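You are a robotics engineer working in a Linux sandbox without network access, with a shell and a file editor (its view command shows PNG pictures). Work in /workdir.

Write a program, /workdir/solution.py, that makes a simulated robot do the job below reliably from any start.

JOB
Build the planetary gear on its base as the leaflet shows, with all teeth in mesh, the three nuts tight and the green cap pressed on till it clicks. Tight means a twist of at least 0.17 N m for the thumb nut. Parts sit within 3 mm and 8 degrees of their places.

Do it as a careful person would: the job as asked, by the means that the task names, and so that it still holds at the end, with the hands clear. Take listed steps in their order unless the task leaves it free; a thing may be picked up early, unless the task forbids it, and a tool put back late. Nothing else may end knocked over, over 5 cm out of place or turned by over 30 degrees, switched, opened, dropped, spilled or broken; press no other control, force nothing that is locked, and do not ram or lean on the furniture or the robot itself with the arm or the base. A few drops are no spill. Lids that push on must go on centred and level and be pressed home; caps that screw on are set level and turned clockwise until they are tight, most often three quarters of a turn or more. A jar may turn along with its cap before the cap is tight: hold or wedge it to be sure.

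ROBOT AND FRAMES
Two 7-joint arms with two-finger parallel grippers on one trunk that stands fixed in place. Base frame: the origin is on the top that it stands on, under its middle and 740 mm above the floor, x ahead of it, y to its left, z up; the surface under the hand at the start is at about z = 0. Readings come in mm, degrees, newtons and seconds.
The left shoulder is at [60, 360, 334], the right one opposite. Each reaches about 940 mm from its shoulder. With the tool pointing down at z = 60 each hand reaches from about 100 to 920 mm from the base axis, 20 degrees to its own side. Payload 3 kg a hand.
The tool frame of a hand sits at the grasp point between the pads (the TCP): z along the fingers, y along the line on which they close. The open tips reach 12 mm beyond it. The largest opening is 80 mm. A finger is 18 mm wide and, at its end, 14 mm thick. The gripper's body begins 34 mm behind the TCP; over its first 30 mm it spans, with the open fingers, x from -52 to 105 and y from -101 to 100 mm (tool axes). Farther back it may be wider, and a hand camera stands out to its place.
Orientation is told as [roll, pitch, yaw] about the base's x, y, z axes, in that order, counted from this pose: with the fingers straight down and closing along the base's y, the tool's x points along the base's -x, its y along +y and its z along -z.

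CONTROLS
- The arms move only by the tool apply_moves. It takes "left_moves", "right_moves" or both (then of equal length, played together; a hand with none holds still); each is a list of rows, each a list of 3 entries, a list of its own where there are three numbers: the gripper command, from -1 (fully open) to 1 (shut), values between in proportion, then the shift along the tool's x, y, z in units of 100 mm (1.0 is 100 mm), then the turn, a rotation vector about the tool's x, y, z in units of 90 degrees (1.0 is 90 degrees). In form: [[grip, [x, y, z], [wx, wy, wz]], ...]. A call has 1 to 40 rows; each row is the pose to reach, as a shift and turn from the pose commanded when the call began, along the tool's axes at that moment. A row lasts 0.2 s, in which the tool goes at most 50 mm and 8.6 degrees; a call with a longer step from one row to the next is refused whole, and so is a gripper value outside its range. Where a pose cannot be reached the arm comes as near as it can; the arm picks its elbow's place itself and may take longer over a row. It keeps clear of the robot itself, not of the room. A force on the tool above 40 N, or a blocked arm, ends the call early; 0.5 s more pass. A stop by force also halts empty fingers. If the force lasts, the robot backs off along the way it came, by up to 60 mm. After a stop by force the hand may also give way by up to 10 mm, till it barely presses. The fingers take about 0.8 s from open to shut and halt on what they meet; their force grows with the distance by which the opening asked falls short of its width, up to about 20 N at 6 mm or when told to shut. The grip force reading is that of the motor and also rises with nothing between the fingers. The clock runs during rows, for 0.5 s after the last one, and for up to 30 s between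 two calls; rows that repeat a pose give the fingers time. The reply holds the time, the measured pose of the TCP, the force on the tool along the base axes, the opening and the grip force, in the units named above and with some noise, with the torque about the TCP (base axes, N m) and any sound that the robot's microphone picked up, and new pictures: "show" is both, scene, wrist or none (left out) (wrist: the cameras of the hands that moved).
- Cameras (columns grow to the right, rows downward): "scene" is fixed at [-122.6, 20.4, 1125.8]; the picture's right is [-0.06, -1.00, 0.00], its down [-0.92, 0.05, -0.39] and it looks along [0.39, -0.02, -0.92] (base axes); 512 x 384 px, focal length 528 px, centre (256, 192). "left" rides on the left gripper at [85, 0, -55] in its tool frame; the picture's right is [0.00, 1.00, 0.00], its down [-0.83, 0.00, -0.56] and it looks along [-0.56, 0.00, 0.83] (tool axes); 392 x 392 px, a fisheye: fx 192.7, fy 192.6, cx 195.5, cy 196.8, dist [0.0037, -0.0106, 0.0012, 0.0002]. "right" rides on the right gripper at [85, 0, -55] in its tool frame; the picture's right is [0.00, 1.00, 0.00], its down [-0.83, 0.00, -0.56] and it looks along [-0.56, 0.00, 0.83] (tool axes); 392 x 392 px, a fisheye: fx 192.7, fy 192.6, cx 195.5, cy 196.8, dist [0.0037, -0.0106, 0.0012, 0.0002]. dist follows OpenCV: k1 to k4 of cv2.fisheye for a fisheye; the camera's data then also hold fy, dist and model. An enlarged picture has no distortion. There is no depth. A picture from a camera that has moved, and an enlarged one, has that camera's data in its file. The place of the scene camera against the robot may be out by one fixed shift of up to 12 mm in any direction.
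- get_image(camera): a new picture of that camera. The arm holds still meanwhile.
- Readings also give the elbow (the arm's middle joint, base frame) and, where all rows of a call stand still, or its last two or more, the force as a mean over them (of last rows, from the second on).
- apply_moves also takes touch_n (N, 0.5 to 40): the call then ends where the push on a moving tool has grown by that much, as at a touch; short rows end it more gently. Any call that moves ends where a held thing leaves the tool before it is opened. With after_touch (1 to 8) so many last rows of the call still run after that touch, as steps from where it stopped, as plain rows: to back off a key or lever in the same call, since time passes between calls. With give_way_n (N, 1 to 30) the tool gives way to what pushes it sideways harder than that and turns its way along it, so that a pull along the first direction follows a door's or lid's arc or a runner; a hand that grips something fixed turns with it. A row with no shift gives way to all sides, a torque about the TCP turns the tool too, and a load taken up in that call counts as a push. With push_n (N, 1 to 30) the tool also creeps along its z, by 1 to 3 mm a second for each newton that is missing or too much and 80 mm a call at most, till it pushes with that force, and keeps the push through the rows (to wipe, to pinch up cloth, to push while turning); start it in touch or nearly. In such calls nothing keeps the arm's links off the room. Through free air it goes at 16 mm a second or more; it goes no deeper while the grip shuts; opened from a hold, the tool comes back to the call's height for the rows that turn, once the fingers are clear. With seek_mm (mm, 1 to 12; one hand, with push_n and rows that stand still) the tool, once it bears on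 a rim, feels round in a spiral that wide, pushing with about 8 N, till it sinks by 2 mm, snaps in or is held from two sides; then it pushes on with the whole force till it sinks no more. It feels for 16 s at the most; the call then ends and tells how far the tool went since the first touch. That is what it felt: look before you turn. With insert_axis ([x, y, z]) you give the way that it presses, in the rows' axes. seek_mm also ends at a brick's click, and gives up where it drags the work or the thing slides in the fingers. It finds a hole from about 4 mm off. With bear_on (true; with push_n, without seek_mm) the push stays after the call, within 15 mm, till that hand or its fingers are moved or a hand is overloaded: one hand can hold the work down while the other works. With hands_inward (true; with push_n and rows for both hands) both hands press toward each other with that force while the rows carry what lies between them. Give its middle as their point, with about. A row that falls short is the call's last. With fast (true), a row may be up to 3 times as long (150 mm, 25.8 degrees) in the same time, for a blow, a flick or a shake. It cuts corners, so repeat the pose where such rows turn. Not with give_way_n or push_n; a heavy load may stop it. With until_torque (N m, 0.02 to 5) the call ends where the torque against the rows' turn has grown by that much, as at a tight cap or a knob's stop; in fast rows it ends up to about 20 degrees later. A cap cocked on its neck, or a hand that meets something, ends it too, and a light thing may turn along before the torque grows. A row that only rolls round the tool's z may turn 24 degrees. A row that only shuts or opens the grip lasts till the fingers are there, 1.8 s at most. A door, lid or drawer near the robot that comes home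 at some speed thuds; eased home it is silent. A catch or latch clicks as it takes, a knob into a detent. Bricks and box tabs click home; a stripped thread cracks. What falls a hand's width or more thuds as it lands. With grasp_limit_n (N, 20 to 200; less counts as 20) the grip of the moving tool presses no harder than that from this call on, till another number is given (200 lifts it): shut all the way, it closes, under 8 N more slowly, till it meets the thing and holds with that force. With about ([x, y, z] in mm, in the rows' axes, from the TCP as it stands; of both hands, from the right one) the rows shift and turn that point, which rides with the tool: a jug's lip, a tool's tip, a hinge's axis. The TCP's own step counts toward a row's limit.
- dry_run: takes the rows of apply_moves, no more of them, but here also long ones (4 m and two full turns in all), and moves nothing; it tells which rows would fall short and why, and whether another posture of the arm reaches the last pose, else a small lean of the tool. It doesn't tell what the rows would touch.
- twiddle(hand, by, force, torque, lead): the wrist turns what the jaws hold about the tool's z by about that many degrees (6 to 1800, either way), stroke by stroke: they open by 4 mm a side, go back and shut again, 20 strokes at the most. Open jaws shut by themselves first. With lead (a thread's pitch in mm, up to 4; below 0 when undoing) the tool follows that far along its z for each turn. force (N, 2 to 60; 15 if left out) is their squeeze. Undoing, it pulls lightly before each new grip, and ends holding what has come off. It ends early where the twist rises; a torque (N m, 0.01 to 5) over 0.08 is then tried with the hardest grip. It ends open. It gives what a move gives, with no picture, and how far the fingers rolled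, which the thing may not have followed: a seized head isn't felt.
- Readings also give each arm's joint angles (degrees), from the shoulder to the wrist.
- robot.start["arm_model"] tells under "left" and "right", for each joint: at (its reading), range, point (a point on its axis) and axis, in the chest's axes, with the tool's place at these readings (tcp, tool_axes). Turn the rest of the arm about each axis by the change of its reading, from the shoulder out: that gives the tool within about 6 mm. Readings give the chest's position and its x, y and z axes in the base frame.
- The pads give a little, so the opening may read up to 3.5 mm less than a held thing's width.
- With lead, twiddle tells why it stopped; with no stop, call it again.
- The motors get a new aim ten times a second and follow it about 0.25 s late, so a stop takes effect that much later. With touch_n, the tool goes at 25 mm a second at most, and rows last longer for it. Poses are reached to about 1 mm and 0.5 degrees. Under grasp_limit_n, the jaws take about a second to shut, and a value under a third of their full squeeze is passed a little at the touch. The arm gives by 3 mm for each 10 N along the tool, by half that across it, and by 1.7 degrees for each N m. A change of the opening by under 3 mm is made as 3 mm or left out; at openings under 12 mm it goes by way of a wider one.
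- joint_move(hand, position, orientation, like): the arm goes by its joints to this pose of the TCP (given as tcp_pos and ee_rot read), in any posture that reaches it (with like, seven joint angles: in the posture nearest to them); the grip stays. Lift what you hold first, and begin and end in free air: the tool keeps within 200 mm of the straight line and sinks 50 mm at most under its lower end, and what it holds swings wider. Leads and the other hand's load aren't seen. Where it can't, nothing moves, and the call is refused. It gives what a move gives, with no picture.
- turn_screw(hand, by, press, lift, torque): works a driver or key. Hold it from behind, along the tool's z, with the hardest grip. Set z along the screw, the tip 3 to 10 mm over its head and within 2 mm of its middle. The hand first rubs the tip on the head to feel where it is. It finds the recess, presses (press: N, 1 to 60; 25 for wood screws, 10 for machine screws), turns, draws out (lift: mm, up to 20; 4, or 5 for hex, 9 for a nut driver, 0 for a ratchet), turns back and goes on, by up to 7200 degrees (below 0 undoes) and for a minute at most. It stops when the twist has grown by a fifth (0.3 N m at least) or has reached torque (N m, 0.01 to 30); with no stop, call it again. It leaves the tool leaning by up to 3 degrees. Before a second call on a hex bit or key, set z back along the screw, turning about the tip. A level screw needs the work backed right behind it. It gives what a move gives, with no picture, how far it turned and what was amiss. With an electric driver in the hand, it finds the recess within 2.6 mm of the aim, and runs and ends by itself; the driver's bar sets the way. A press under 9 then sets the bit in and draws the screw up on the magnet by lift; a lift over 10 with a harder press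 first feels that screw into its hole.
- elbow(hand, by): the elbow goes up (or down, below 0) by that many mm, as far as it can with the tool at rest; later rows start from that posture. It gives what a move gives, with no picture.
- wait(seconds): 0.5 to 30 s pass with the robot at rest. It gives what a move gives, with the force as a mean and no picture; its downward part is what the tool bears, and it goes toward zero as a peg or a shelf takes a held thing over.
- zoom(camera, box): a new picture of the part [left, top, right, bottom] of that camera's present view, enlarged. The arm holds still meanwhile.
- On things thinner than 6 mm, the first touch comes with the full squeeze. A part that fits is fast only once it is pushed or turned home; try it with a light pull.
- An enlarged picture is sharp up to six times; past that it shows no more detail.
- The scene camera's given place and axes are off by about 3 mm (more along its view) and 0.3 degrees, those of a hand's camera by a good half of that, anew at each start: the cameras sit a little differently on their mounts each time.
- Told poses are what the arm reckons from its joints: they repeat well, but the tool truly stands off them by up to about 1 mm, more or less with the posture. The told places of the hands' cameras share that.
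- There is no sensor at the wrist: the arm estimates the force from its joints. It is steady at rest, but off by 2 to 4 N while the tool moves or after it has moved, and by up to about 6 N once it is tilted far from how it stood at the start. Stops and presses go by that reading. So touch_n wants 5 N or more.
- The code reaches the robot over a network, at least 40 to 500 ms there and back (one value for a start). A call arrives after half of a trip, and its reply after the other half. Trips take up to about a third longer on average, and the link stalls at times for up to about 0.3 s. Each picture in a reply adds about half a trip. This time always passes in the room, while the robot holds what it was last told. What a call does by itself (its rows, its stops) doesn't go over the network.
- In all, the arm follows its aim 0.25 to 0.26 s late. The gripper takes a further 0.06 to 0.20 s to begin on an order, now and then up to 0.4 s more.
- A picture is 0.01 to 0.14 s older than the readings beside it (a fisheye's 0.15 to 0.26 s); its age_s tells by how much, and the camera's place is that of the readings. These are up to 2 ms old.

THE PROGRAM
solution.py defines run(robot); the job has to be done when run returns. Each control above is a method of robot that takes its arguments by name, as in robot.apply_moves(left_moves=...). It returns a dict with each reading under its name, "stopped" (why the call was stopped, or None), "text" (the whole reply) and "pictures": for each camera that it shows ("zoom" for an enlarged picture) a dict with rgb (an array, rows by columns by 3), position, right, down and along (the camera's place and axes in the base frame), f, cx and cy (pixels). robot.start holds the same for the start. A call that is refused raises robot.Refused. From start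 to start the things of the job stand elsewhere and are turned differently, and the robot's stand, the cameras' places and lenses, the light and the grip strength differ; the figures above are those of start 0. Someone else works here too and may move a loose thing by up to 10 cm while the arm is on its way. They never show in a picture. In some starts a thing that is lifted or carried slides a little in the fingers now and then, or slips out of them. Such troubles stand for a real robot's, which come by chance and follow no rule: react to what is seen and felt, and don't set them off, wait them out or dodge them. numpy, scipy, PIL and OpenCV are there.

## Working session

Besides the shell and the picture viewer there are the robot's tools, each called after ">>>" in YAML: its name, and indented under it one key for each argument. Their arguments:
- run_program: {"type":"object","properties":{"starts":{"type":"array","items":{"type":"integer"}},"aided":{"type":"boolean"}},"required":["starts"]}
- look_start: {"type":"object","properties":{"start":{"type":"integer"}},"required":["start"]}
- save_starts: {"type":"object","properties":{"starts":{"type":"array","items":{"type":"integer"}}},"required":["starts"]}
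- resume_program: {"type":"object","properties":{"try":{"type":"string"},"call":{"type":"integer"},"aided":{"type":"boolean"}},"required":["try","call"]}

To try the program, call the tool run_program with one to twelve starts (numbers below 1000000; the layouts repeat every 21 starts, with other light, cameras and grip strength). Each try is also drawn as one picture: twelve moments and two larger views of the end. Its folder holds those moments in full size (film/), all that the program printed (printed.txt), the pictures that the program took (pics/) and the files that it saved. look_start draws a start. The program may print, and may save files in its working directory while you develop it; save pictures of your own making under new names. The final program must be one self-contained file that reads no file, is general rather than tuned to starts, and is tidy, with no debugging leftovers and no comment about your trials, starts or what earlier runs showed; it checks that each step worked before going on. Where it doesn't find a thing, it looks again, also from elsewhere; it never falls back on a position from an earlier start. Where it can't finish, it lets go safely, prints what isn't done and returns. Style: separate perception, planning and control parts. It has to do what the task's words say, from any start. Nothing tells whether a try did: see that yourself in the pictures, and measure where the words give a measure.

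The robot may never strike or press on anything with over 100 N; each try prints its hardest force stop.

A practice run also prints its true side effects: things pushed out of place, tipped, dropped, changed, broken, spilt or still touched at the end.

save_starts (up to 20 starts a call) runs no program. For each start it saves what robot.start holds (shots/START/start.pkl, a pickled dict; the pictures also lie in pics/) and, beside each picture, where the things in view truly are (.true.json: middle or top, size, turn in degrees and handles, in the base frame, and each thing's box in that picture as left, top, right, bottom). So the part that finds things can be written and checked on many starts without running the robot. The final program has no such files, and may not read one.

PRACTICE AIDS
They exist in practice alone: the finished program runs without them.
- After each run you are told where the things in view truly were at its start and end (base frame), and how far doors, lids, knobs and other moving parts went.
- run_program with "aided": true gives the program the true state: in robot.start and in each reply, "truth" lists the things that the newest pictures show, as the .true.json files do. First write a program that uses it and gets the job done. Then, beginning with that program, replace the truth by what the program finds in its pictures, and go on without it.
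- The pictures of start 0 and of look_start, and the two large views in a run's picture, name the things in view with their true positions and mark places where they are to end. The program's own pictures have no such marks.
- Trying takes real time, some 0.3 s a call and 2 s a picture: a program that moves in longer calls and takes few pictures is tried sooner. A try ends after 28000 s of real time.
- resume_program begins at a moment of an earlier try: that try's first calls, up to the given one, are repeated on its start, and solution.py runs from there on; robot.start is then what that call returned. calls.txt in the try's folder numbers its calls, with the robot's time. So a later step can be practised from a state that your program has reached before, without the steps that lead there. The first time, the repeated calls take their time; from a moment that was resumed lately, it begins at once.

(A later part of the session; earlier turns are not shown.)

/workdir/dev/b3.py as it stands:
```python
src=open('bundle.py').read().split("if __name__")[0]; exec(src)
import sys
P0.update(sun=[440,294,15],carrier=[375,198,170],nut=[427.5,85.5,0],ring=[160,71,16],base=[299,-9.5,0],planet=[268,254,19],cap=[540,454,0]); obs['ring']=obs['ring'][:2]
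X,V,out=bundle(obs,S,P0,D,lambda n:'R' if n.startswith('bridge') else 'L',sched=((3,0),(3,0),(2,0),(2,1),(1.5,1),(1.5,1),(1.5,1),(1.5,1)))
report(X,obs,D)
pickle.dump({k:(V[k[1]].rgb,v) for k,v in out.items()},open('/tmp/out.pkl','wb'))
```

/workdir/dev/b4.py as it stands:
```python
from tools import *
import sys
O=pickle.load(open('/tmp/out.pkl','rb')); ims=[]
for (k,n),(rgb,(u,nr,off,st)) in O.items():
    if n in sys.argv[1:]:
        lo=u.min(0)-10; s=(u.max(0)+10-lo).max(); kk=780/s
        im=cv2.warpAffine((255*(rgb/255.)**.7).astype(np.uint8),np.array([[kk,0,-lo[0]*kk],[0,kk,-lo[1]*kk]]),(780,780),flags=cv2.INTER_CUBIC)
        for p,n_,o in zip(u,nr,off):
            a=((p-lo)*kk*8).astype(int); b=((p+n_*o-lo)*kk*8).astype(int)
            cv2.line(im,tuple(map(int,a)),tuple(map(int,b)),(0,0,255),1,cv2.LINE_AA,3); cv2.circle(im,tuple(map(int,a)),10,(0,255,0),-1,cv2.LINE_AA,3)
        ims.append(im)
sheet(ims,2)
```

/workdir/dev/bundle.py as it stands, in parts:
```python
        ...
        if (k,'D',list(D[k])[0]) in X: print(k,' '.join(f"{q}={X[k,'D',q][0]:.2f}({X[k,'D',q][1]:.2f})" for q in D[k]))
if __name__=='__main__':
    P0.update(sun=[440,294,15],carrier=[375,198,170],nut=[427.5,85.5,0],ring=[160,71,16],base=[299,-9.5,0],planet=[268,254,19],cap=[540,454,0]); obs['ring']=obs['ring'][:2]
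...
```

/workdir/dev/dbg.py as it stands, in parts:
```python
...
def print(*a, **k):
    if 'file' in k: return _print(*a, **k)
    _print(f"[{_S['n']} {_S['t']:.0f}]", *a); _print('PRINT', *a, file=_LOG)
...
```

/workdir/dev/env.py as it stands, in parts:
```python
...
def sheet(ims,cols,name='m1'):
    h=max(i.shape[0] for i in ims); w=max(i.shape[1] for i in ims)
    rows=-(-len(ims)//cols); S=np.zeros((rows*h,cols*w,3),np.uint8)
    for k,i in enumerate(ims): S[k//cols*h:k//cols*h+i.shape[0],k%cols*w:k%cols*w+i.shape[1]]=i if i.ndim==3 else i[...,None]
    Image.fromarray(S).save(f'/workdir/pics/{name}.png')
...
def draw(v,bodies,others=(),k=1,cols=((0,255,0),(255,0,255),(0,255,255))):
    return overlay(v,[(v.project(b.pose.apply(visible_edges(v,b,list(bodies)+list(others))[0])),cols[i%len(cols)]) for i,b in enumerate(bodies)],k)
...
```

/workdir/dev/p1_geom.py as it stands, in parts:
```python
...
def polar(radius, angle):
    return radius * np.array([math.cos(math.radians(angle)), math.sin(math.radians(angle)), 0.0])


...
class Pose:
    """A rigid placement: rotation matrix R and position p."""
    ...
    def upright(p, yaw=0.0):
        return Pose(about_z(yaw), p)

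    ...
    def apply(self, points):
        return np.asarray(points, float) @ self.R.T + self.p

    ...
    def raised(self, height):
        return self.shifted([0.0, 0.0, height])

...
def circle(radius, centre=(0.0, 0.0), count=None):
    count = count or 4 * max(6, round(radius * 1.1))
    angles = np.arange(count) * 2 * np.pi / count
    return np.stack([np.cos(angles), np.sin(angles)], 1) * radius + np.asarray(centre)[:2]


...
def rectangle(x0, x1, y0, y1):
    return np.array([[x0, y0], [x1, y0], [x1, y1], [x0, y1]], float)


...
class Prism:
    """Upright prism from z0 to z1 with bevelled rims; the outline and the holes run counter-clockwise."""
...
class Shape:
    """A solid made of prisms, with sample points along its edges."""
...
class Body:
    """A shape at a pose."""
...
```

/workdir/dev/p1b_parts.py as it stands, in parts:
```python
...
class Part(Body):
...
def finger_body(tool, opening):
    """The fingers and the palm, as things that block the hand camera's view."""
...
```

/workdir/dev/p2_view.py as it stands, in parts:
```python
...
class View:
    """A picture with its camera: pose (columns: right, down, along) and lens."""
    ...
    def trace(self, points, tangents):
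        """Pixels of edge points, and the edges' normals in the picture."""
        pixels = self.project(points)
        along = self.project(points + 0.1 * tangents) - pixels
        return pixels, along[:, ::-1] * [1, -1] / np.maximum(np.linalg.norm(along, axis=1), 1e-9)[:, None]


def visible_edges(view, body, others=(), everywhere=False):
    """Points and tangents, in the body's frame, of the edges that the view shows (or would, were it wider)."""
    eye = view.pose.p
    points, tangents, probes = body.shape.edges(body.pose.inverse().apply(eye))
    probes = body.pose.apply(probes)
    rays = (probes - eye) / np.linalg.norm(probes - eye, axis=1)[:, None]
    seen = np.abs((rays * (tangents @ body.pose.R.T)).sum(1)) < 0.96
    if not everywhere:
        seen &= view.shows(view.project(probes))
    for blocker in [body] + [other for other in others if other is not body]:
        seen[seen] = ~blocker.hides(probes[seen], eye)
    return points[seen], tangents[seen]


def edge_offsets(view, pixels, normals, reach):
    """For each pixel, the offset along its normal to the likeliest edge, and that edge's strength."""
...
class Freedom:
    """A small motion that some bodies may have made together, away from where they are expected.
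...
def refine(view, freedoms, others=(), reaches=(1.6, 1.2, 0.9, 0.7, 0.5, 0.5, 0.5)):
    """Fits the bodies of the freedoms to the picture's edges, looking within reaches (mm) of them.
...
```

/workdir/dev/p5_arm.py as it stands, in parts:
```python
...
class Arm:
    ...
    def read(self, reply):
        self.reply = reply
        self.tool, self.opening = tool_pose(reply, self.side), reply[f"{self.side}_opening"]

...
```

```bash
cd /workdir; cut -c1-230 runs/009_start1/log.txt | tail -n +121; python3 dev/mont.py 009_start1 2 0067 0085; cat dev/mont.py; cat dev/env.py
```

```text
[79 118] GEAR cpu 0.1 base 0.71 [296.17  -8.49   1.67] yaw 0.29 tilt 0.04 moved [1.2  2.03 0.12]
[79 118]        carrier 1 0.72 (-0.1,0.4) -0.1
[79 118] SEAT [290.74 -66.94  41.  ] [-0.59  0.7  -6.1 ]
[80 120]   apply r 2  [291.6, -67.1, 123.1] [-0.3, 0.8, -5.8] F [-0.1, -0.4, -1.0] T [-0.06, -0.01, 0.17] o 12.9 q7 55.3  
[81 121]   apply r 3  [290.8, -66.8, 119.3] [-0.4, 0.8, -6.4] F [0.9, -0.3, -1.3] T [-0.04, 0.14, 0.11] o 12.9 q7 56.2  
[82 123]   apply r 6 {'touch_n': 5.0} [290.4, -67.2, 114.8] [-0.3, 0.7, -6.4] F [0.4, -0.8, 0.1] T [-0.03, 0.12, 0.14] o 13.3 q7 56.5 stopped in row 6 (right hand): the force on the tool changed by as muc 
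[82 123] LOWER short 73.8 off [-0.34 -0.26 73.8 ]
[83 124]   apply r 1  [290.6, -66.4, 121.0] [-0.4, 0.8, -6.4] F [0.5, 0.3, -2.4] T [-0.19, 0.17, -0.04] o 13.3 q7 56.2  
[84 125]   apply r 2  [290.1, -69.4, 128.9] [-0.4, 0.1, -5.2] F [0.2, -0.5, -1.9] T [-0.07, 0.12, -0.09] o 13.3 q7 55.6  
[85 125]   get_image {'camera': 'right'}
[85 125]    HELD ring 0.77  shift [ 1.04 -0.23 -0.38] turn [-0.51 -0.58 -1.11]
[85 125] GEAR cpu 0.1 base 0.71 [295.63  -9.45   1.47] yaw 0.31 tilt 0.10 moved [ 0.67  1.07 -0.08]
[85 125]        carrier 1 0.70 (-0.0,0.7) -0.4
[85 125] SEAT [292.31 -68.15  40.79] [-0.62  0.78 -6.17]
[86 127]   apply r 2  [292.2, -68.2, 123.0] [-0.7, 0.7, -6.3] F [-0.1, -0.1, -0.4] T [-0.09, 0.08, 0.04] o 13.3 q7 56.1  
[87 128]   apply r 3  [292.5, -68.2, 118.8] [-0.7, 0.8, -6.2] F [0.1, -0.9, -0.7] T [0.01, 0.01, 0.16] o 13.3 q7 56.3  
[88 130]   apply r 6 {'touch_n': 5.0} [291.7, -68.3, 115.1] [-0.7, 0.7, -6.2] F [-1.2, -1.8, 1.4] T [-0.02, -0.01, 0.15] o 13.3 q7 56.6 stopped in row 6 (right hand): the force on the tool changed by as muc 
[88 130] LOWER short 74.31 off [-0.61 -0.15 74.31]
[89 131]   apply r 1  [292.0, -67.9, 120.8] [-0.7, 0.7, -6.3] F [0.1, -0.6, -1.7] T [-0.1, 0.08, 0.04] o 13.3 q7 56.2  
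PRINT the ring 1 does not go into its place
PRINT Stopped because the ring 1 does not go into its place. Not done: ring 1, planet 1a, planet 1b, planet 1c, sun 1, carrier 2, ring 2, planet 2a, planet 2b, planet 2c, sun 2, bridge, nut a, nut b, nut c, wheel, cap.
[90 133]   apply r 8  [292.6, -68.2, 200.5] [-0.7, 0.8, -6.2] F [0.5, -0.9, -2.8] T [0.01, 0.28, 0.08] o 13.3 q7 53.8  
[91 138]   apply r 21  [345.5, -642.6, 299.9] [0.0, 0.1, -44.8] F [1.0, 0.0, -1.8] T [-0.09, 0.35, -0.02] o 13.3 q7 15.8  
import sys,glob,cv2,numpy as np
# usage: mont.py run pattern... -> pics/m1.png
run=glob.glob(f'/workdir/runs/{sys.argv[1]}*')[0]
cols=int(sys.argv[2]); fs=[f for p in sys.argv[3:] for f in sorted(glob.glob(f'{run}/L*{p}*.jpg'))]
size=min(784,1568//cols)
ims=[cv2.resize(cv2.imread(f),(size,size),interpolation=cv2.INTER_AREA) for f in fs]
while len(ims)%cols: ims.append(ims[0]*0)
cv2.imwrite('/workdir/pics/m1.png',np.vstack([np.hstack(ims[i:i+cols]) for i in range(0,len(ims),cols)]))
import os,pickle,glob,time,sys
for f in sorted(glob.glob('/workdir/dev/p[0-9]*.py')): exec(compile(open(f).read(),f,'exec'))
from PIL import Image
def sheet(ims,cols,name='m1'):
    h=max(i.shape[0] for i in ims); w=max(i.shape[1] for i in ims)
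    rows=-(-len(ims)//cols); S=np.zeros((rows*h,cols*w,3),np.uint8)
    for k,i in enumerate(ims): S[k//cols*h:k//cols*h+i.shape[0],k%cols*w:k%cols*w+i.shape[1]]=i if i.ndim==3 else i[...,None]
    Image.fromarray(S).save(f'/workdir/pics/{name}.png')
def campose(p):
    M=np.array([p['right'],p['down'],p['along']]).T; u,_,v=np.linalg.svd(M); return Pose(u@v,p['position'])
def overlay(v,items,k=2,gamma=.7):
    im=cv2.resize((255*(v.rgb/255.)**gamma).astype(np.uint8),None,fx=k,fy=k,interpolation=cv2.INTER_CUBIC)
    for px,col in items:
        for x,y in px: cv2.circle(im,(int(((x+.5)*k-.5)*8),int(((y+.5)*k-.5)*8)),6,col,-1,cv2.LINE_AA,3)
    return im
def draw(v,bodies,others=(),k=1,cols=((0,255,0),(255,0,255),(0,255,255))):
    return overlay(v,[(v.project(b.pose.apply(visible_edges(v,b,list(bodies)+list(others))[0])),cols[i%len(cols)]) for i,b in enumerate(bodies)],k)
np.set_printoptions(precision=2,suppress=True,linewidth=150)
```

View /workdir/runs/009_start1/L0067_held_ring.jpg

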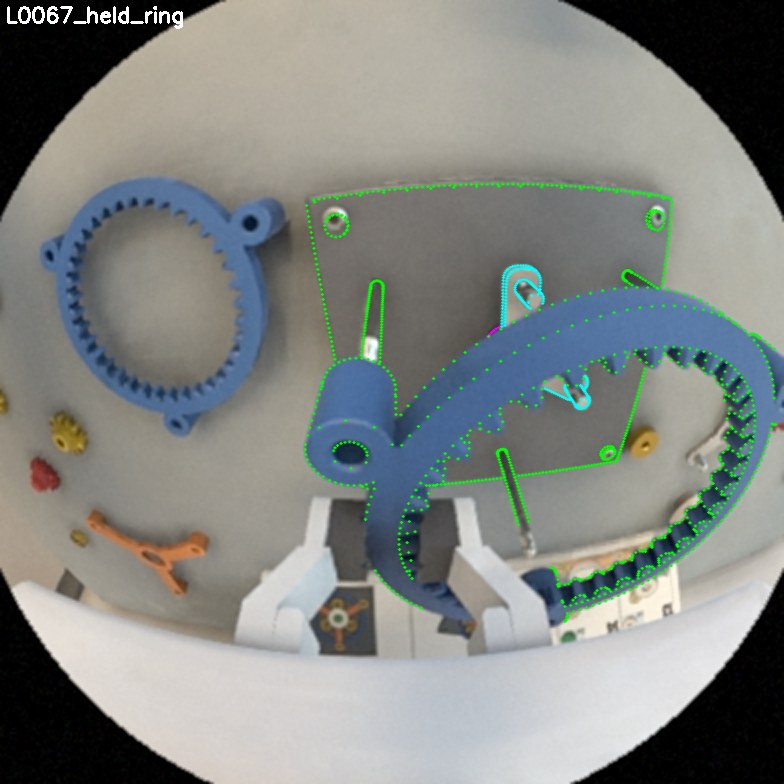

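```bash
cd /workdir/dev; wc -l bundle.py b3.py b4.py cal.py cal_shapes.py tools.py t_plan.py; cat cal.py; sed -n 1,60p cal_shapes.py; cat t_plan.py; python3 -c "
import json,glob
f=sorted(glob.glob('/workdir/shots/1/pics/*.true.json'))[0]; print(f); print(open(f).read()[:900])"
```

```text
   59 bundle.py
    6 b3.py
   12 b4.py
   13 cal.py
   33 cal_shapes.py
   28 tools.py
   32 t_plan.py
  183 total
for f in ('p0_head.py','p1_geom.py','p2_view.py','cal_shapes.py'): exec(open('/workdir/dev/'+f).read())
from tools import S,sheet
import pickle,copy
def campose(p):
    M=np.array([p['right'],p['down'],p['along']]).T; u,_,v=np.linalg.svd(M); return Pose(u@v,p['position'])
def overlay(v,items,k=2):
    im=cv2.resize((255*(v.rgb/255.)**.7).astype(np.uint8),None,fx=k,fy=k,interpolation=cv2.INTER_CUBIC)
    for px,col in items:
        for x,y in px: cv2.circle(im,(int(((x+.5)*k-.5)*8),int(((y+.5)*k-.5)*8)),7,col,-1,cv2.LINE_AA,3)
    return im
obs=dict(bush=['bush_top','bush_obl'],wheel=['wheel_top','wheel_obl'],sun=['sun_top','sun_obl'],planet=['planet_top','planet_obl'],nut=['nut_top','nut_obl'],
 carrier=['carrier_obl','carrier-60','carrier0'],ring=['ring-120','ring-60','base-60'],base=['base0','base-60','base-120'],cap=['cap'],bridge=['bridge0','bridge60','bridge_obl'])
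P0=dict(bush=[520,245,0],wheel=[466,369,0],sun=[439,293,15],planet=[266,252,19],nut=[426,85,0],carrier=[374,196.5,170],ring=[159,69.6,16],base=[298,-10,0],cap=[541,455,0],bridge=[431.6,-344,1])
D=dict(
 bush=dict(ro=14,ri=7.8,z1=9,b=.6),
 carrier=dict(hub=14,hex=15.6,w=8,L=45,rc=6,t=5,pin=4,pz=22,pr=36,pb=2),
 planet=dict(r0=14.4,w0=2,r1=17.4,w1=2.3,r2=20.4,w2=.95,t=8.8,z0=1.2,T=10,hub=9,hz=18,bore=4.3,b=.6),
 sun=dict(r0=14.4,w0=2,r1=17.4,w1=2.3,r2=20.4,w2=.95,t=8.8,z0=1.2,T=10,hub=12,hz=20,hex=15,xz=25,b=.6,xb=.4),
 ring=dict(ro=66.1,r0=57.1,w0=1.8,r2=52,w2=3.4,z0=14.5,z1=25,br=74,bo=9.5,bi=3.5,b=.4,tz=24),
 bridge=dict(br=74,bo=9.5,bi=3.5,z0=10,z1=15,w=8,ro=22,ri=14.2,b=.4),
 wheel=dict(ro=25.9,z0=16.2,z1=28,sh=13.7,ri=7.7,b=.5),
 nut=dict(ro=12.3,z0=3.5,z1=13,sh=7.5,ri=3.6,b=.5),
 cap=dict(ro=11,z0=8,z1=16,sh=7.3,b=.8),
 base=dict(h=90,xa=-80,xb=98,t=12,stub=7.5,sz=26,sb=1.2,pr=74,post=3,pz=88,pb=.8,b=.5,sr=5.2,sx0=-68,sx1=86,sy=78,sh=14.5),
)
def gear(g):
    return [Prism(circle(g.r0,count=48),0,g.T),Prism(toothed([(13.5,g.w0),(g.r1,g.w1),(g.r2,g.w2)],12),g.z0,g.t),Prism(toothed([(13.5,1.2),(19.9,.3)],12),.2,g.T-.2,seen=False)]
def make(k,d):
    g=type('g',(),d)
    if k=='bush': return Shape([Prism(circle(g.ro,count=60),0,g.z1,[circle(g.ri,count=36)],g.b)])
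    if k=='carrier':
        arc=[(g.L-g.rc+g.rc*math.sin(a),-g.w+g.rc-g.rc*math.cos(a)) for a in np.linspace(0,np.pi/2,5)]
        x0=math.sqrt(g.hub**2-g.w**2); a0=math.degrees(math.asin(g.w/g.hub))
        arm=[(x0,-g.w)]+arc+[(x,-y) for x,y in arc[::-1]]+[polar(g.hub,a)[:2] for a in np.linspace(a0,120-a0,6)[:-1]]
        return Shape([Prism(repeated(arm,3),0,g.t,[hexagon(g.hex)])]+[Prism(circle(g.pin,polar(g.pr,a),24),g.t,g.pz,bevel=g.pb) for a in (0,120,240)])
    if k=='planet': return Shape(gear(g)+[Prism(circle(g.hub,count=40),g.T,g.hz,[circle(g.bore,count=24)],g.b)])
    if k=='sun': return Shape(gear(g)+[Prism(circle(g.hub,count=48),g.T,g.hz,bevel=g.b),Prism(hexagon(g.hex),g.hz,g.xz,bevel=g.xb)])
    if k=='ring':
        return Shape([Prism(circle(g.ro,count=144),g.z0,g.z1,[circle(g.r0,count=144)]),Prism(circle(60,count=72),g.z0+1,g.tz,[toothed([(g.r2,g.w2),(g.r0+.9,g.w0)],36)@about_z(5)[:2,:2].T])]+[Prism(circle(g.bo,polar(g.br,a),32),0,g.z1,[circle(g.bi,polar(g.br,a),24)],g.b) for a in (0,120,240)],2.5)
    if k=='bridge':
        return Shape([Prism(circle(g.ro,count=60),g.z0,g.z1,[circle(g.ri,count=48)])]+[Prism(rectangle(17,g.br-6,-g.w,g.w)@about_z(a)[:2,:2].T,g.z0,g.z1) for a in (0,120,240)]+[Prism(circle(g.bo,polar(g.br,a),32),0,g.z1,[circle(g.bi,polar(g.br,a),24)],g.b) for a in (0,120,240)],2)
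    if k=='wheel': return Shape([Prism(circle(g.ro,count=96),g.z0,g.z1,[circle(g.ri,count=36)],g.b),Prism(circle(g.sh,count=48),0,g.z0)])
    if k=='nut': return Shape([Prism(circle(g.ro,count=56),g.z0,g.z1,[circle(g.ri,count=24)],g.b),Prism(circle(g.sh,count=32),0,g.z0,[circle(g.ri,count=24)])])
    if k=='cap': return Shape([Prism(circle(g.ro,count=48),g.z0,g.z1,bevel=g.b),Prism(circle(g.sh,count=36),0,g.z0)])
    if k=='base':
        return Shape([Prism(rectangle(g.xa,g.xb,-g.h,g.h),0,g.t,bevel=g.b),Prism(circle(g.stub,count=32),g.t,g.sz,bevel=g.sb)]+[Prism(circle(g.post,polar(g.pr,a),24),g.t,g.pz,bevel=g.pb) for a in (0,120,240)]+[Prism(circle(g.sr,(x,y),16),g.t,g.sh) for x in (g.sx0,g.sx1) for y in (-g.sy,g.sy)],2.5)
exec(open('/workdir/dev/env.py').read())
sys.path.insert(0,'/workdir'); from truth import truth
NAMES={'bronze bush':'bush','planet carrier':'carrier','ring gear':'ring','planet gear':'planet','sun gear':'sun','top bridge':'bridge','white handwheel':'wheel','thumb nut':'nut','green cap':'cap'}
a=np.radians(34.235)
MOUNT=Pose(np.array([[0,1,0],[-np.cos(a),0,-np.sin(a)],[-np.sin(a),0,np.cos(a)]]).T,[85,0,-55])
SH={'left':np.array([60,360,334.]),'right':np.array([60,-360,334.])}
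for s in map(int,sys.argv[1:]):
    d=pickle.load(open(f'/workdir/runs/006_start{s}/shots.pkl','rb'))
    V=[View(d[k],campose(d[k])) for k in ('survey_left','survey_right') if k in d]
    T=Table(SH.values())
    tops=[Overhead(v,T.columns+[finger_body(v.pose@MOUNT.inverse(),80)]) for v in V]
    T.base=find_base(tops); T.leaflet=find_leaflet(tops)
    T.loose=find_parts(tops,T.base,[T.leaflet],T.wanted())
    print(s,T.base.pose.p,[(p.kind,p.pose.p[:2].round().tolist()) for p in T.loose])
    P=Planner(T,{k:Reach(v) for k,v in SH.items()})
    for step in leaflet_steps():
        for k in range(8):
            slots=[x for x in step if x not in T.built]
            if not slots: break
            parts=[p for p in T.loose if p.kind==slots[0].kind]
            t0=time.time()
            plans=P.direct(slots,parts,SH) or P.relays(slots,parts,SH)
            if not plans:
                print('NO PLAN',[x.name for x in slots],len(parts))
                for x in slots: T.built[x]=Part(x.kind,T.goal(x))
                break
            p=plans[0]; R=P.reaches[p.side]
            held=Part(p.part.kind,p.part.pose)
            legs=R.route(p.grasp,p.release.raised(25 if p.slot else 0),np.vstack([hand_boxes(p.grip.width),load_box(p.part,p.grasp)]),surface_of(T.things(p.part)))
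            print(p.slot.name if p.slot else '  relay',p.side,len(plans),round(p.cost,1),'lean',p.grip.lean,R.split(p.grasp)[:4].round(),R.split(p.release)[:4].round(),'z',[round(q.p[2]) for q in legs[1][::3]],round(time.time()-t0,1))
            p.part.pose=p.goal
            if p.slot: T.loose.remove(p.part); T.built[p.slot]=p.part
/workdir/shots/1/pics/000_left.true.json
{"time_s": 0.0, "things": [{"name": "bronze bush", "centre": [462.0, 324.0, 5.0], "size": [28.0, 28.0, 9.0], "yaw": -89.0, "tilt": 0, "foot_top_z": [0.0, 9.0], "box": [187, 63, 200, 76]}, {"name": "planet carrier", "centre": [383.0, 204.0, 11.0], "size": [81.0, 72.0, 22.0], "yaw": -83.0, "tilt": 0, "foot_top_z": [0.0, 22.0], "box": [118, 22, 161, 60]}, {"name": "ring gear", "centre": [212.0, 130.0, 13.0], "size": [147.0, 150.0, 25.0], "yaw": -103.0, "tilt": 0, "foot_top_z": [0.0, 25.0], "box": [70, -12, 127, 22]}, {"name": "planet gear", "centre": [319.0, 330.0, 9.0], "size": [41.0, 41.0, 18.0], "yaw": -74.0, "tilt": 0, "foot_top_z": [0.0, 18.0], "box": [186, 1, 207, 18]}, {"name": "planet gear", "centre": [342.0, 458.0, 9.0], "size": [41.0, 41.0, 18.0], "yaw": -118.0, "tilt": 0, "foot_top_z": [0.0, 18.0], "box": [245, 13, 271, 35]}, {"name": "sun gear", "centre": [382.0, 289.0, 12.0], "
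```

```bash
cd /workdir; python3 dev/mont.py 009_start1 2 0019 0022 0044 0047
```

```text
(no output)
```

View /workdir/pics/m1.png

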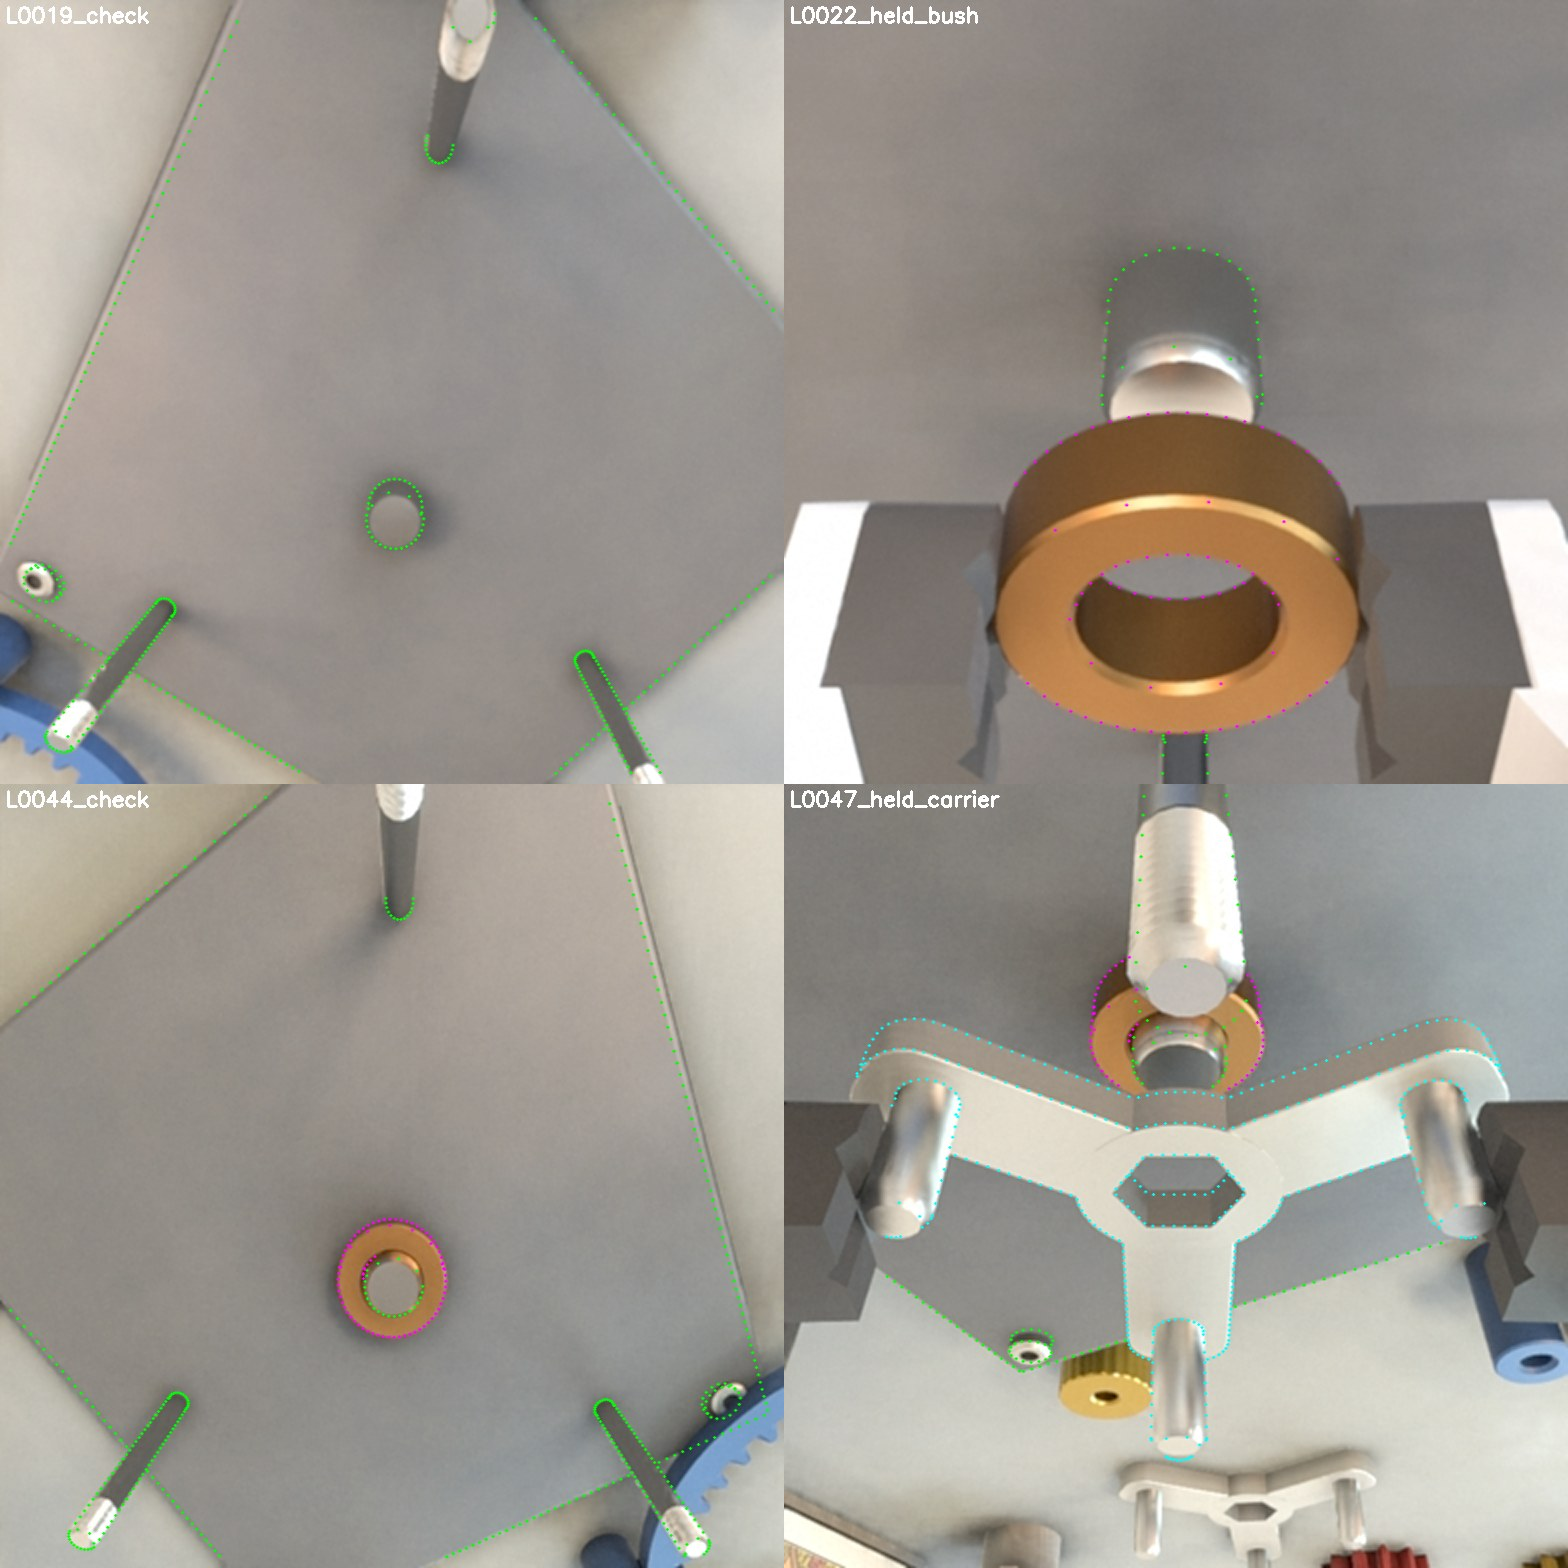

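```bash
cd /workdir/dev; sed -i 's/sum(1)) < 0.96$/sum(1)) < 0.993/' p2_view.py; cat > calb.py <<'EOF'
exec(open('/workdir/dev/env.py').read())
files=[f for f in sorted(glob.glob('/workdir/runs/009_start*/L*.pkl')) if 'check' in f or 'held_bush' in f or 'held_carrier' in f]
data=[]
for f in files:
    d=pickle.load(open(f,'rb')); v=View(d['pic'],Pose(*d['pose'])); v.gradients
    parts=[Part(k,Pose(*p)) for k,p in d['after']]
    fb=finger_body(Pose(*d['fingers'][0]),d['fingers'][1])
    data.append((f,v,parts[0].pose,parts[1:]+[fb]))
print(len(data))
g0=dict(h=90,xa=-80.1,xb=98,b=.5,stub=7.4,sz=26,sb=1.0,post=2.9,tr=3.2,tz=74,pz=88,pb=.9,pr=74,sr=5.1,sx0=-68,sx1=86,sy=78,sh=14.7,ssb=.5)
def make(d):
    g=type('g',(),d)
    return Shape([Prism(rectangle(g.xa,g.xb,-g.h,g.h),0,12,bevel=g.b),Prism(circle(g.stub),12,g.sz,bevel=g.sb)]
      +[Prism(circle(g.post,polar(g.pr,a)),12,g.tz) for a in (0,120,240)]+[Prism(circle(g.tr,polar(g.pr,a)),g.tz,g.pz,bevel=g.pb) for a in (0,120,240)]
      +[Prism(circle(g.sr,(x,y),16),12,g.sh,bevel=g.ssb) for x in (g.sx0,g.sx1) for y in (-g.sy,g.sy)],2.0)
def evaluate(d,show=False):
    shape=make(d); tot=[]; ims=[]
    for f,v,pose,others in data:
        b=Body(shape,Pose.upright([*pose.p[:2],2.0],pose.yaw))
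        refine(v,[Freedom([b],[1.5,1.5,.6,.15,.15,.6],b.pose.raised(40))],others,reaches=(1.2,.8,.5))
        p,t=visible_edges(v,b,others); p=b.pose.apply(p); px,n=v.trace(p,t@b.pose.R.T)
        off,st=edge_offsets(v,px,n,2.5)
        tot.append(np.mean(np.exp(-(off/0.8)**2)*st/(st+2*v.faint)))
        if show:
            print(f[14:],b.pose.p,round(b.pose.yaw,2),round(b.pose.tilt,2),round(tot[-1],2)); ims.append(draw(v,[b],others,2))
    if show: return ims
    return np.mean(tot)
if __name__=='__main__':
    d=dict(g0); best=evaluate(d); print(best)
    for step in (.6,.3,.15):
        for k in d:
            if k in('tz',): s=step*4
            elif k in('post','tr','stub'): s=step/2
            else: s=step
            for sg in (1,-1):
                moved=False
                while True:
                    e=dict(d); e[k]+=sg*s
                    if k in('b','sb','pb','ssb') and e[k]<0: break
                    sc=evaluate(e)
                    if sc>best+2e-4: best,d,moved=sc,e,True
                    else: break
                if moved: break
        print(step,round(best,4),{k:round(x,2) for k,x in d.items()},flush=True)
    ims=evaluate(d,True); sheet([ims[i] for i in (0,1,-2,-1)],2)
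EOF
time python3 calb.py
```

```text
19
0.4236143618095137
0.6 0.4553 {'h': 90, 'xa': -80.1, 'xb': 98, 'b': 1.1, 'stub': 7.4, 'sz': 25.4, 'sb': 1.0, 'post': 2.9, 'tr': 3.2, 'tz': 69.2, 'pz': 88.6, 'pb': 3.3, 'pr': 74, 'sr': 5.1, 'sx0': -68.6, 'sx1': 86, 'sy': 78, 'sh': 14.1, 'ssb': 0.5}
0.3 0.4615 {'h': 89.7, 'xa': -80.1, 'xb': 98, 'b': 1.1, 'stub': 7.4, 'sz': 25.4, 'sb': 1.0, 'post': 2.9, 'tr': 3.2, 'tz': 70.4, 'pz': 88.6, 'pb': 3.3, 'pr': 74, 'sr': 5.1, 'sx0': -68.6, 'sx1': 86.3, 'sy': 78, 'sh': 14.1, 'ssb': 0.2}
0.15 0.469 {'h': 89.85, 'xa': -80.1, 'xb': 98.15, 'b': 1.1, 'stub': 7.4, 'sz': 25.55, 'sb': 0.85, 'post': 2.9, 'tr': 3.12, 'tz': 70.4, 'pz': 88.75, 'pb': 3.3, 'pr': 74, 'sr': 4.95, 'sx0': -68.45, 'sx1': 86.3, 'sy': 78.15, 'sh': 14.1, 'ssb': 0.2}
009_start0/L0019_check.pkl [295.54 -10.41   2.06] 0.06 0.15 0.45
009_start0/L0022_held_bush.pkl [296.63 -10.27   1.53] 0.01 0.04 0.47
009_start0/L0028_held_bush.pkl [296.3  -10.03   1.33] 0.02 0.04 0.47
009_start0/L0036_check.pkl [295.95  -9.96   1.66] -0.02 0.14 0.42
009_start0/L0049_held_carrier.pkl [297.27 -10.64   1.51] 0.04 0.14 0.58
009_start0/L0055_held_carrier.pkl [297.07 -10.62   1.4 ] 0.08 0.12 0.59
009_start0/L0061_held_carrier.pkl [296.9  -10.55   1.45] 0.08 0.1 0.58
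009_start0/L0068_check.pkl [297.21  -9.61   1.95] -0.01 0.27 0.38
009_start1/L0019_check.pkl [293.49 -10.25   1.82] 0.13 0.07 0.44
009_start1/L0022_held_bush.pkl [294.39  -9.9    2.12] 0.11 0.18 0.44
009_start1/L0030_check.pkl [294.38  -9.68   2.12] 0.08 0.28 0.5
009_start1/L0044_check.pkl [295.15 -10.77   1.97] 0.03 0.12 0.47
009_start1/L0047_held_carrier.pkl [295.39 -10.26   1.84] 0.19 0.04 0.58
009_start1/L0054_check.pkl [294.88 -10.57   1.9 ] 0.06 0.15 0.47
009_start9/L0019_check.pkl [295.51  91.11   2.33] 0.06 0.19 0.37
009_start9/L0022_held_bush.pkl [295.31  89.57   2.12] 0.14 0.04 0.34
009_start9/L0030_check.pkl [295.14  90.03   2.1 ] 0.0 0.13 0.44
009_start9/L0043_held_carrier.pkl [296.22  90.28   1.32] 0.02 0.14 0.58
009_start9/L0050_check.pkl [295.65  90.94   2.12] 0.01 0.21 0.33
real	0m36.312s
user	0m36.217s
sys	0m0.239s
```

View /workdir/pics/m1.png

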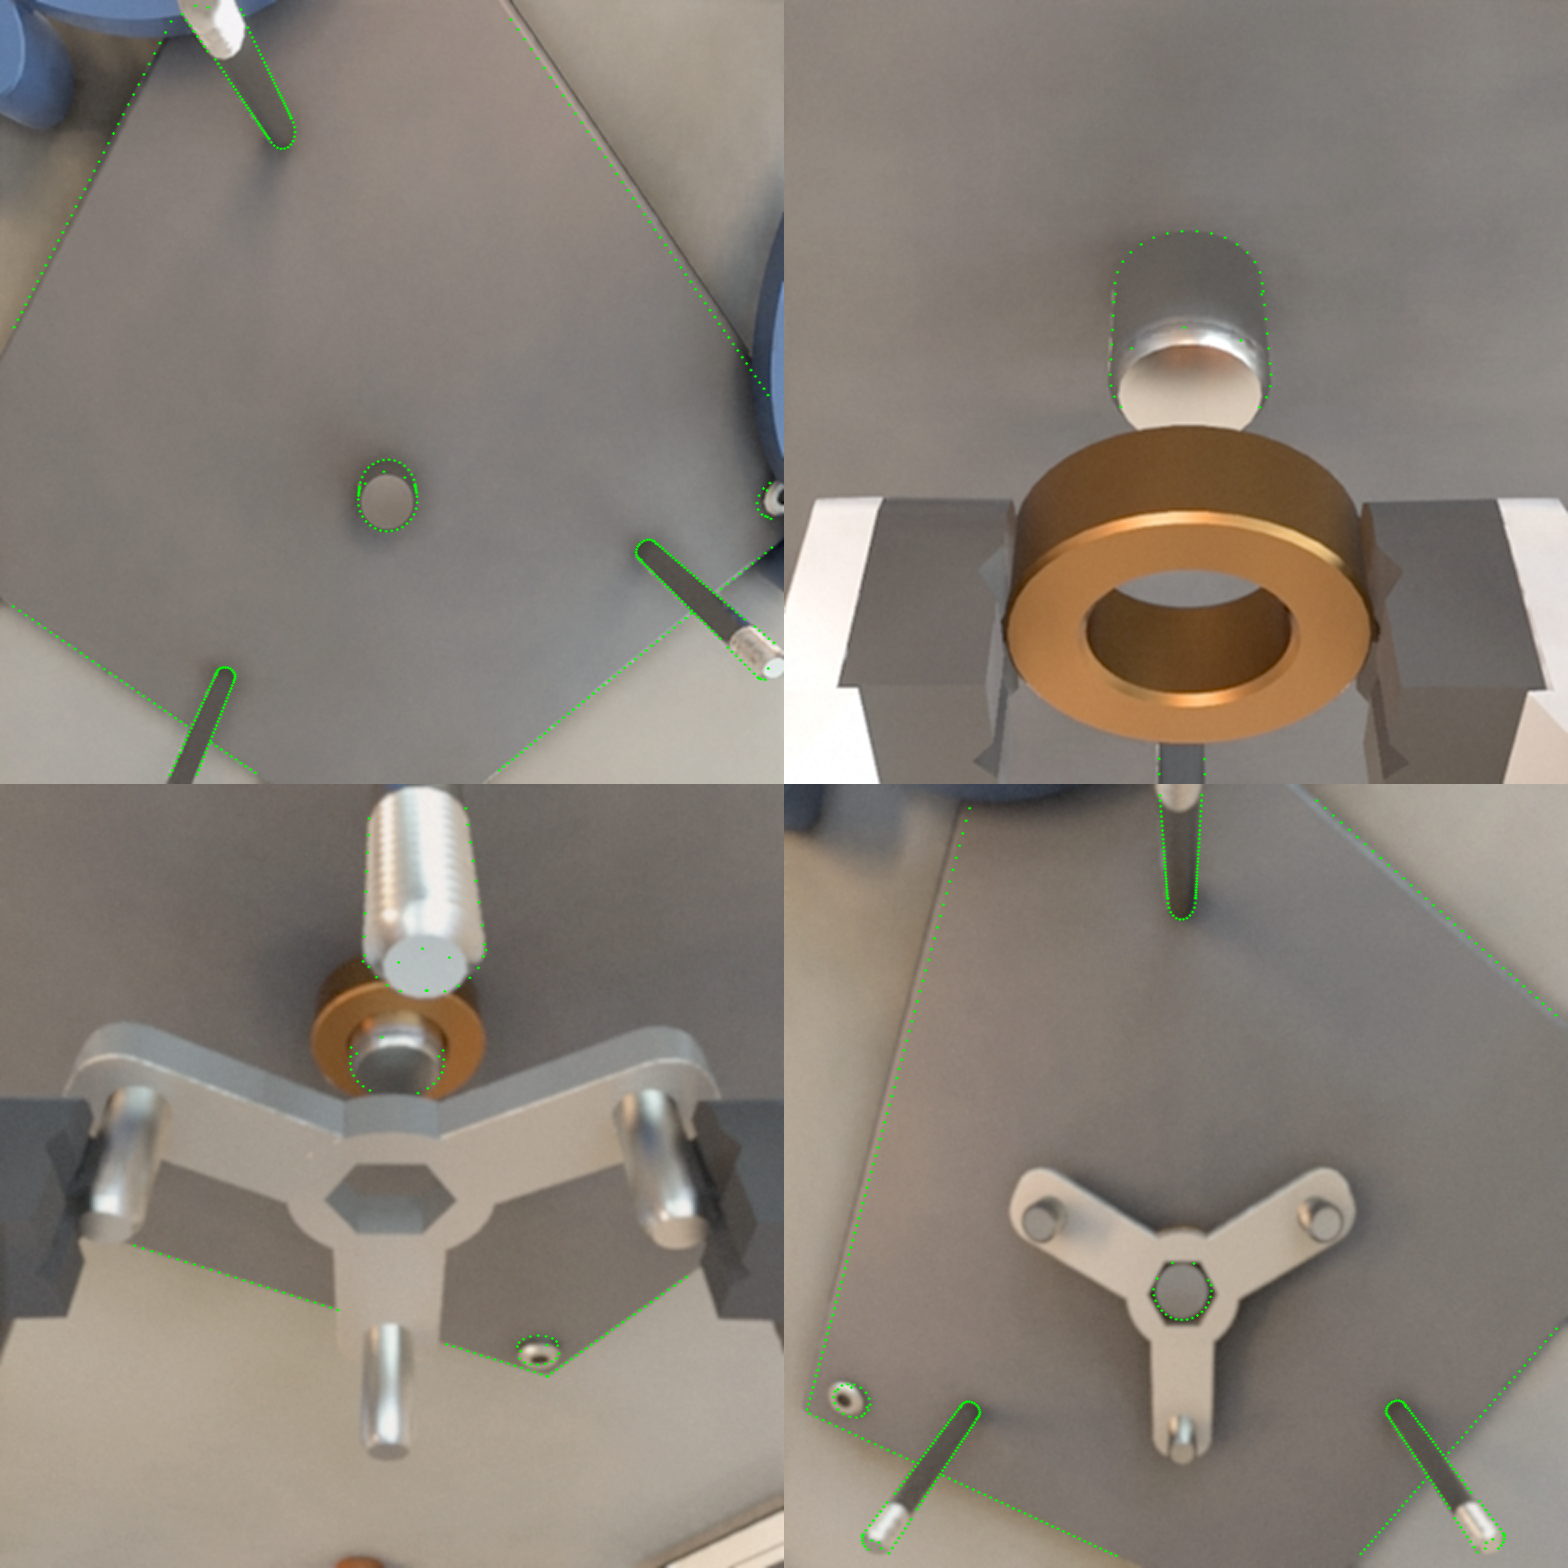

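```bash
cd /workdir; grep -n -A40 "FILL \['ring 1'\]" runs/009_start0/log.txt | cut -c1-330 | head -30; grep -n -A12 "FILL \['ring 1'\]" runs/009_start9/log.txt | cut -c1-330; cat truth.py; python3 - <<'EOF'
import pickle
d=pickle.load(open('/workdir/shots/1/start.pkl','rb'))
print(d['arm_model']['left'])
print([k for k in d])
EOF
```

```text
110:[68 98] === FILL ['ring 1']
111-[70 98] PLAN ring 1 left cost 7.1 lean 0.0 [ 159.59 -130.58   27.  ] [501. -79.  27. -26.] -> [291.96 -68.84  41.39] [488. -62.  41.  56.]
112-[71 101]   apply l 12  [158.2, -200.6, 131.9] [0.1, -0.1, -100.9] F [-0.9, -0.5, 0.8] T [0.14, 0.1, 0.05] o 28.5 q7 -6.4  left hand out of reach, approached as far as the arm can: row 7 (row 7: the arm would meet the other arm; short by 10.0 mm and 2.0 degrees)
113-PRINT the left arm was stopped: fell short
114-PRINT Stopped because the left arm was stopped: fell short. Not done: ring 1, planet 1a, planet 1b, planet 1c, sun 1, carrier 2, ring 2, planet 2a, planet 2b, planet 2c, sun 2, bridge, nut a, nut b, nut c, wheel, cap.
115-[72 102]   apply l 8  [158.4, -200.3, 165.5] [0.1, -0.1, -100.8] F [-1.5, -1.5, 1.8] T [0.14, 0.01, -0.02] o 28.5 q7 -8.8  left hand out of reach, approached as far as the arm can: row 5 (row 5: the arm would meet the other arm; short by 9.0 mm and 0.0 degrees)
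116-PRINT Traceback (most recent call last):
117-  File "solution.py", line 1676, in run
118-    else: _run(robot)
119-          ~~~~^^^^^^^
120-  File "solution.py", line 1531, in run
121-    job.withdraw()
122-    ~~~~~~~~~~~~^^
123-  File "solution.py", line 1519, in withdraw
124-    self.park(arm)
125-    ~~~~~~~~~^^^^^
126-  File "solution.py", line 1243, in park
127-    self.go(arm, arm.aim.raised(200 - arm.aim.p[2]))
128-    ~~~~~~~^^^^^^^^^^^^^^^^^^^^^^^^^^^^^^^^^^^^^^^^^
129-  File "solution.py", line 1238, in go
130-    arm.travel(arm.reach.route(arm.aim, goal, boxes, surface_of(self.table.things(but=load))), rest=1)
131-    ~~~~~~~~~~^^^^^^^^^^^^^^^^^^^^^^^^^^^^^^^^^^^^^^^^^^^^^^^^^^^^^^^^^^^^^^^^^^^^^^^^^^^^^^^^^^^^^^^^
132-  File "solution.py", line 1163, in travel
133-    raise Trouble(f"the {self.side} arm was stopped: {stopped}")
134-<run_path>.Trouble: the left arm was stopped: fell short
135-
75:[50 81] === FILL ['ring 1']
76-[51 83]   apply l 7  [318.6, 51.5, 200.1] [-0.1, 0.0, -60.2] F [1.4, -3.0, -0.7] T [0.46, 0.03, -0.13] o 77.5 q7 -29.3  
77-[52 88]   apply l 22  [341.8, 642.1, 300.6] [-0.1, -0.1, 44.8] F [0.3, -0.1, 1.2] T [0.16, -0.2, -0.03] o 77.5 q7 -7.1  
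78-[53 88]   dry right right hand would fall short: row 1, 2, 3 (row 1: joint 4, 7 at its end (1 is at the shoulder); short by 606.0 mm and 122.0 degrees; another posture of the arm reaches the last pose)
79-[54 88]   dry left left hand would fall short: row 1, 2, 3 (row 1: joint 2, 4 at its end (1 is at the shoulder); short by 514.0 mm and 23.0 degrees; another posture of the arm reaches the last pose)
80-[55 88]   dry left left hand would fall short: row 1, 2, 3 (row 1: the arm would meet the robot's body; short by 496.0 mm and 93.0 degrees; another posture of the arm reaches the last pose)
81-[56 88]   dry left left hand would fall short: row 1, 2, 3 (row 1: joint 2, 4 at its end (1 is at the shoulder); short by 585.0 mm and 30.0 degrees; another posture of the arm reaches the last pose)
82-[57 88]   dry right right hand would fall short: row 1, 2, 3 (row 1: the arm would meet the robot's body; short by 400.0 mm and 36.0 degrees; another posture of the arm reaches the last pose)
83-[58 88]   dry right right hand would fall short: row 1, 2, 3 (row 1: the arm would meet the robot's body; short by 340.0 mm and 98.0 degrees; another posture of the arm reaches the last pose)
84-[59 88]   dry right right hand would fall short: row 1, 2, 3 (row 1: joint 2, 7 at its end (1 is at the shoulder); short by 455.0 mm and 90.0 degrees; another posture of the arm reaches the last pose)
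85-[60 88]   dry left left hand would fall short: row 1, 2, 3 (row 1: the arm would meet the robot's body; short by 482.0 mm and 64.0 degrees; another posture of the arm reaches the last pose)
86-[61 88]   dry left left hand would fall short: row 1, 2, 3 (row 1: the arm would meet the robot's body; short by 483.0 mm and 59.0 degrees; another posture of the arm reaches the last pose)
87-[62 88]   dry left left hand would fall short: row 1, 2, 3 (row 1: the arm would meet the robot's body; short by 486.0 mm and 53.0 degrees; another posture of the arm reaches the last pose)
import json,glob,pickle
def truth(s):
    T={}
    for f in glob.glob(f'/workdir/shots/{s}/pics/*.true.json'):
        for t in json.load(open(f))['things']:
            T[(t['name'],tuple(t['centre']))]=t
    return list(T.values())
{'at': [-0.19, -7.49, 3.6, 120.82, 0.57, 66.67, 3.2], 'range': [[-164.0, 164.0], [-99.0, 99.0], [-164.0, 164.0], [6.0, 174.0], [-164.0, 164.0], [-33.0, 179.0], [-209.0, 119.0]], 'point': [[60.0, 360.0, 0.0], [60.0, 360.0, 0.0], [18.8, 359.9, 313.3], [100.4, 355.0, 324.1], [485.1, 332.9, 247.7], [485.1, 332.9, 247.7], [572.9, 328.0, 140.7]], 'axis': [[0.0, 0.0, -1.0], [-0.0034, 1.0, 0.0], [0.1304, 0.0004, -0.9915], [0.0589, 0.9982, 0.0082], [-0.9167, 0.0508, 0.3962], [0.0549, 0.9985, -0.0009], [0.0002, 0.0009, 1.0]], 'slides': [False, False, False, False, False, False, False], 'tcp': [572.9, 327.9, 40.7], 'tool_axes': [[-1.0, -0.0009, 0.0002], [-0.0009, 1.0, -0.0009], [-0.0002, -0.0009, -1.0]]}
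['stopped', 'text', 'time', 'left_tcp_pos', 'left_ee_rot', 'left_ft_force', 'left_torque', 'left_opening', 'left_grip_force', 'left_joint angles', 'left_elbow', 'right_tcp_pos', 'right_ee_rot', 'right_ft_force', 'right_torque', 'right_opening', 'right_grip_force', 'right_joint angles', 'right_elbow', 'chest position', 'chest axes', 'pictures', 'arm_model']
```

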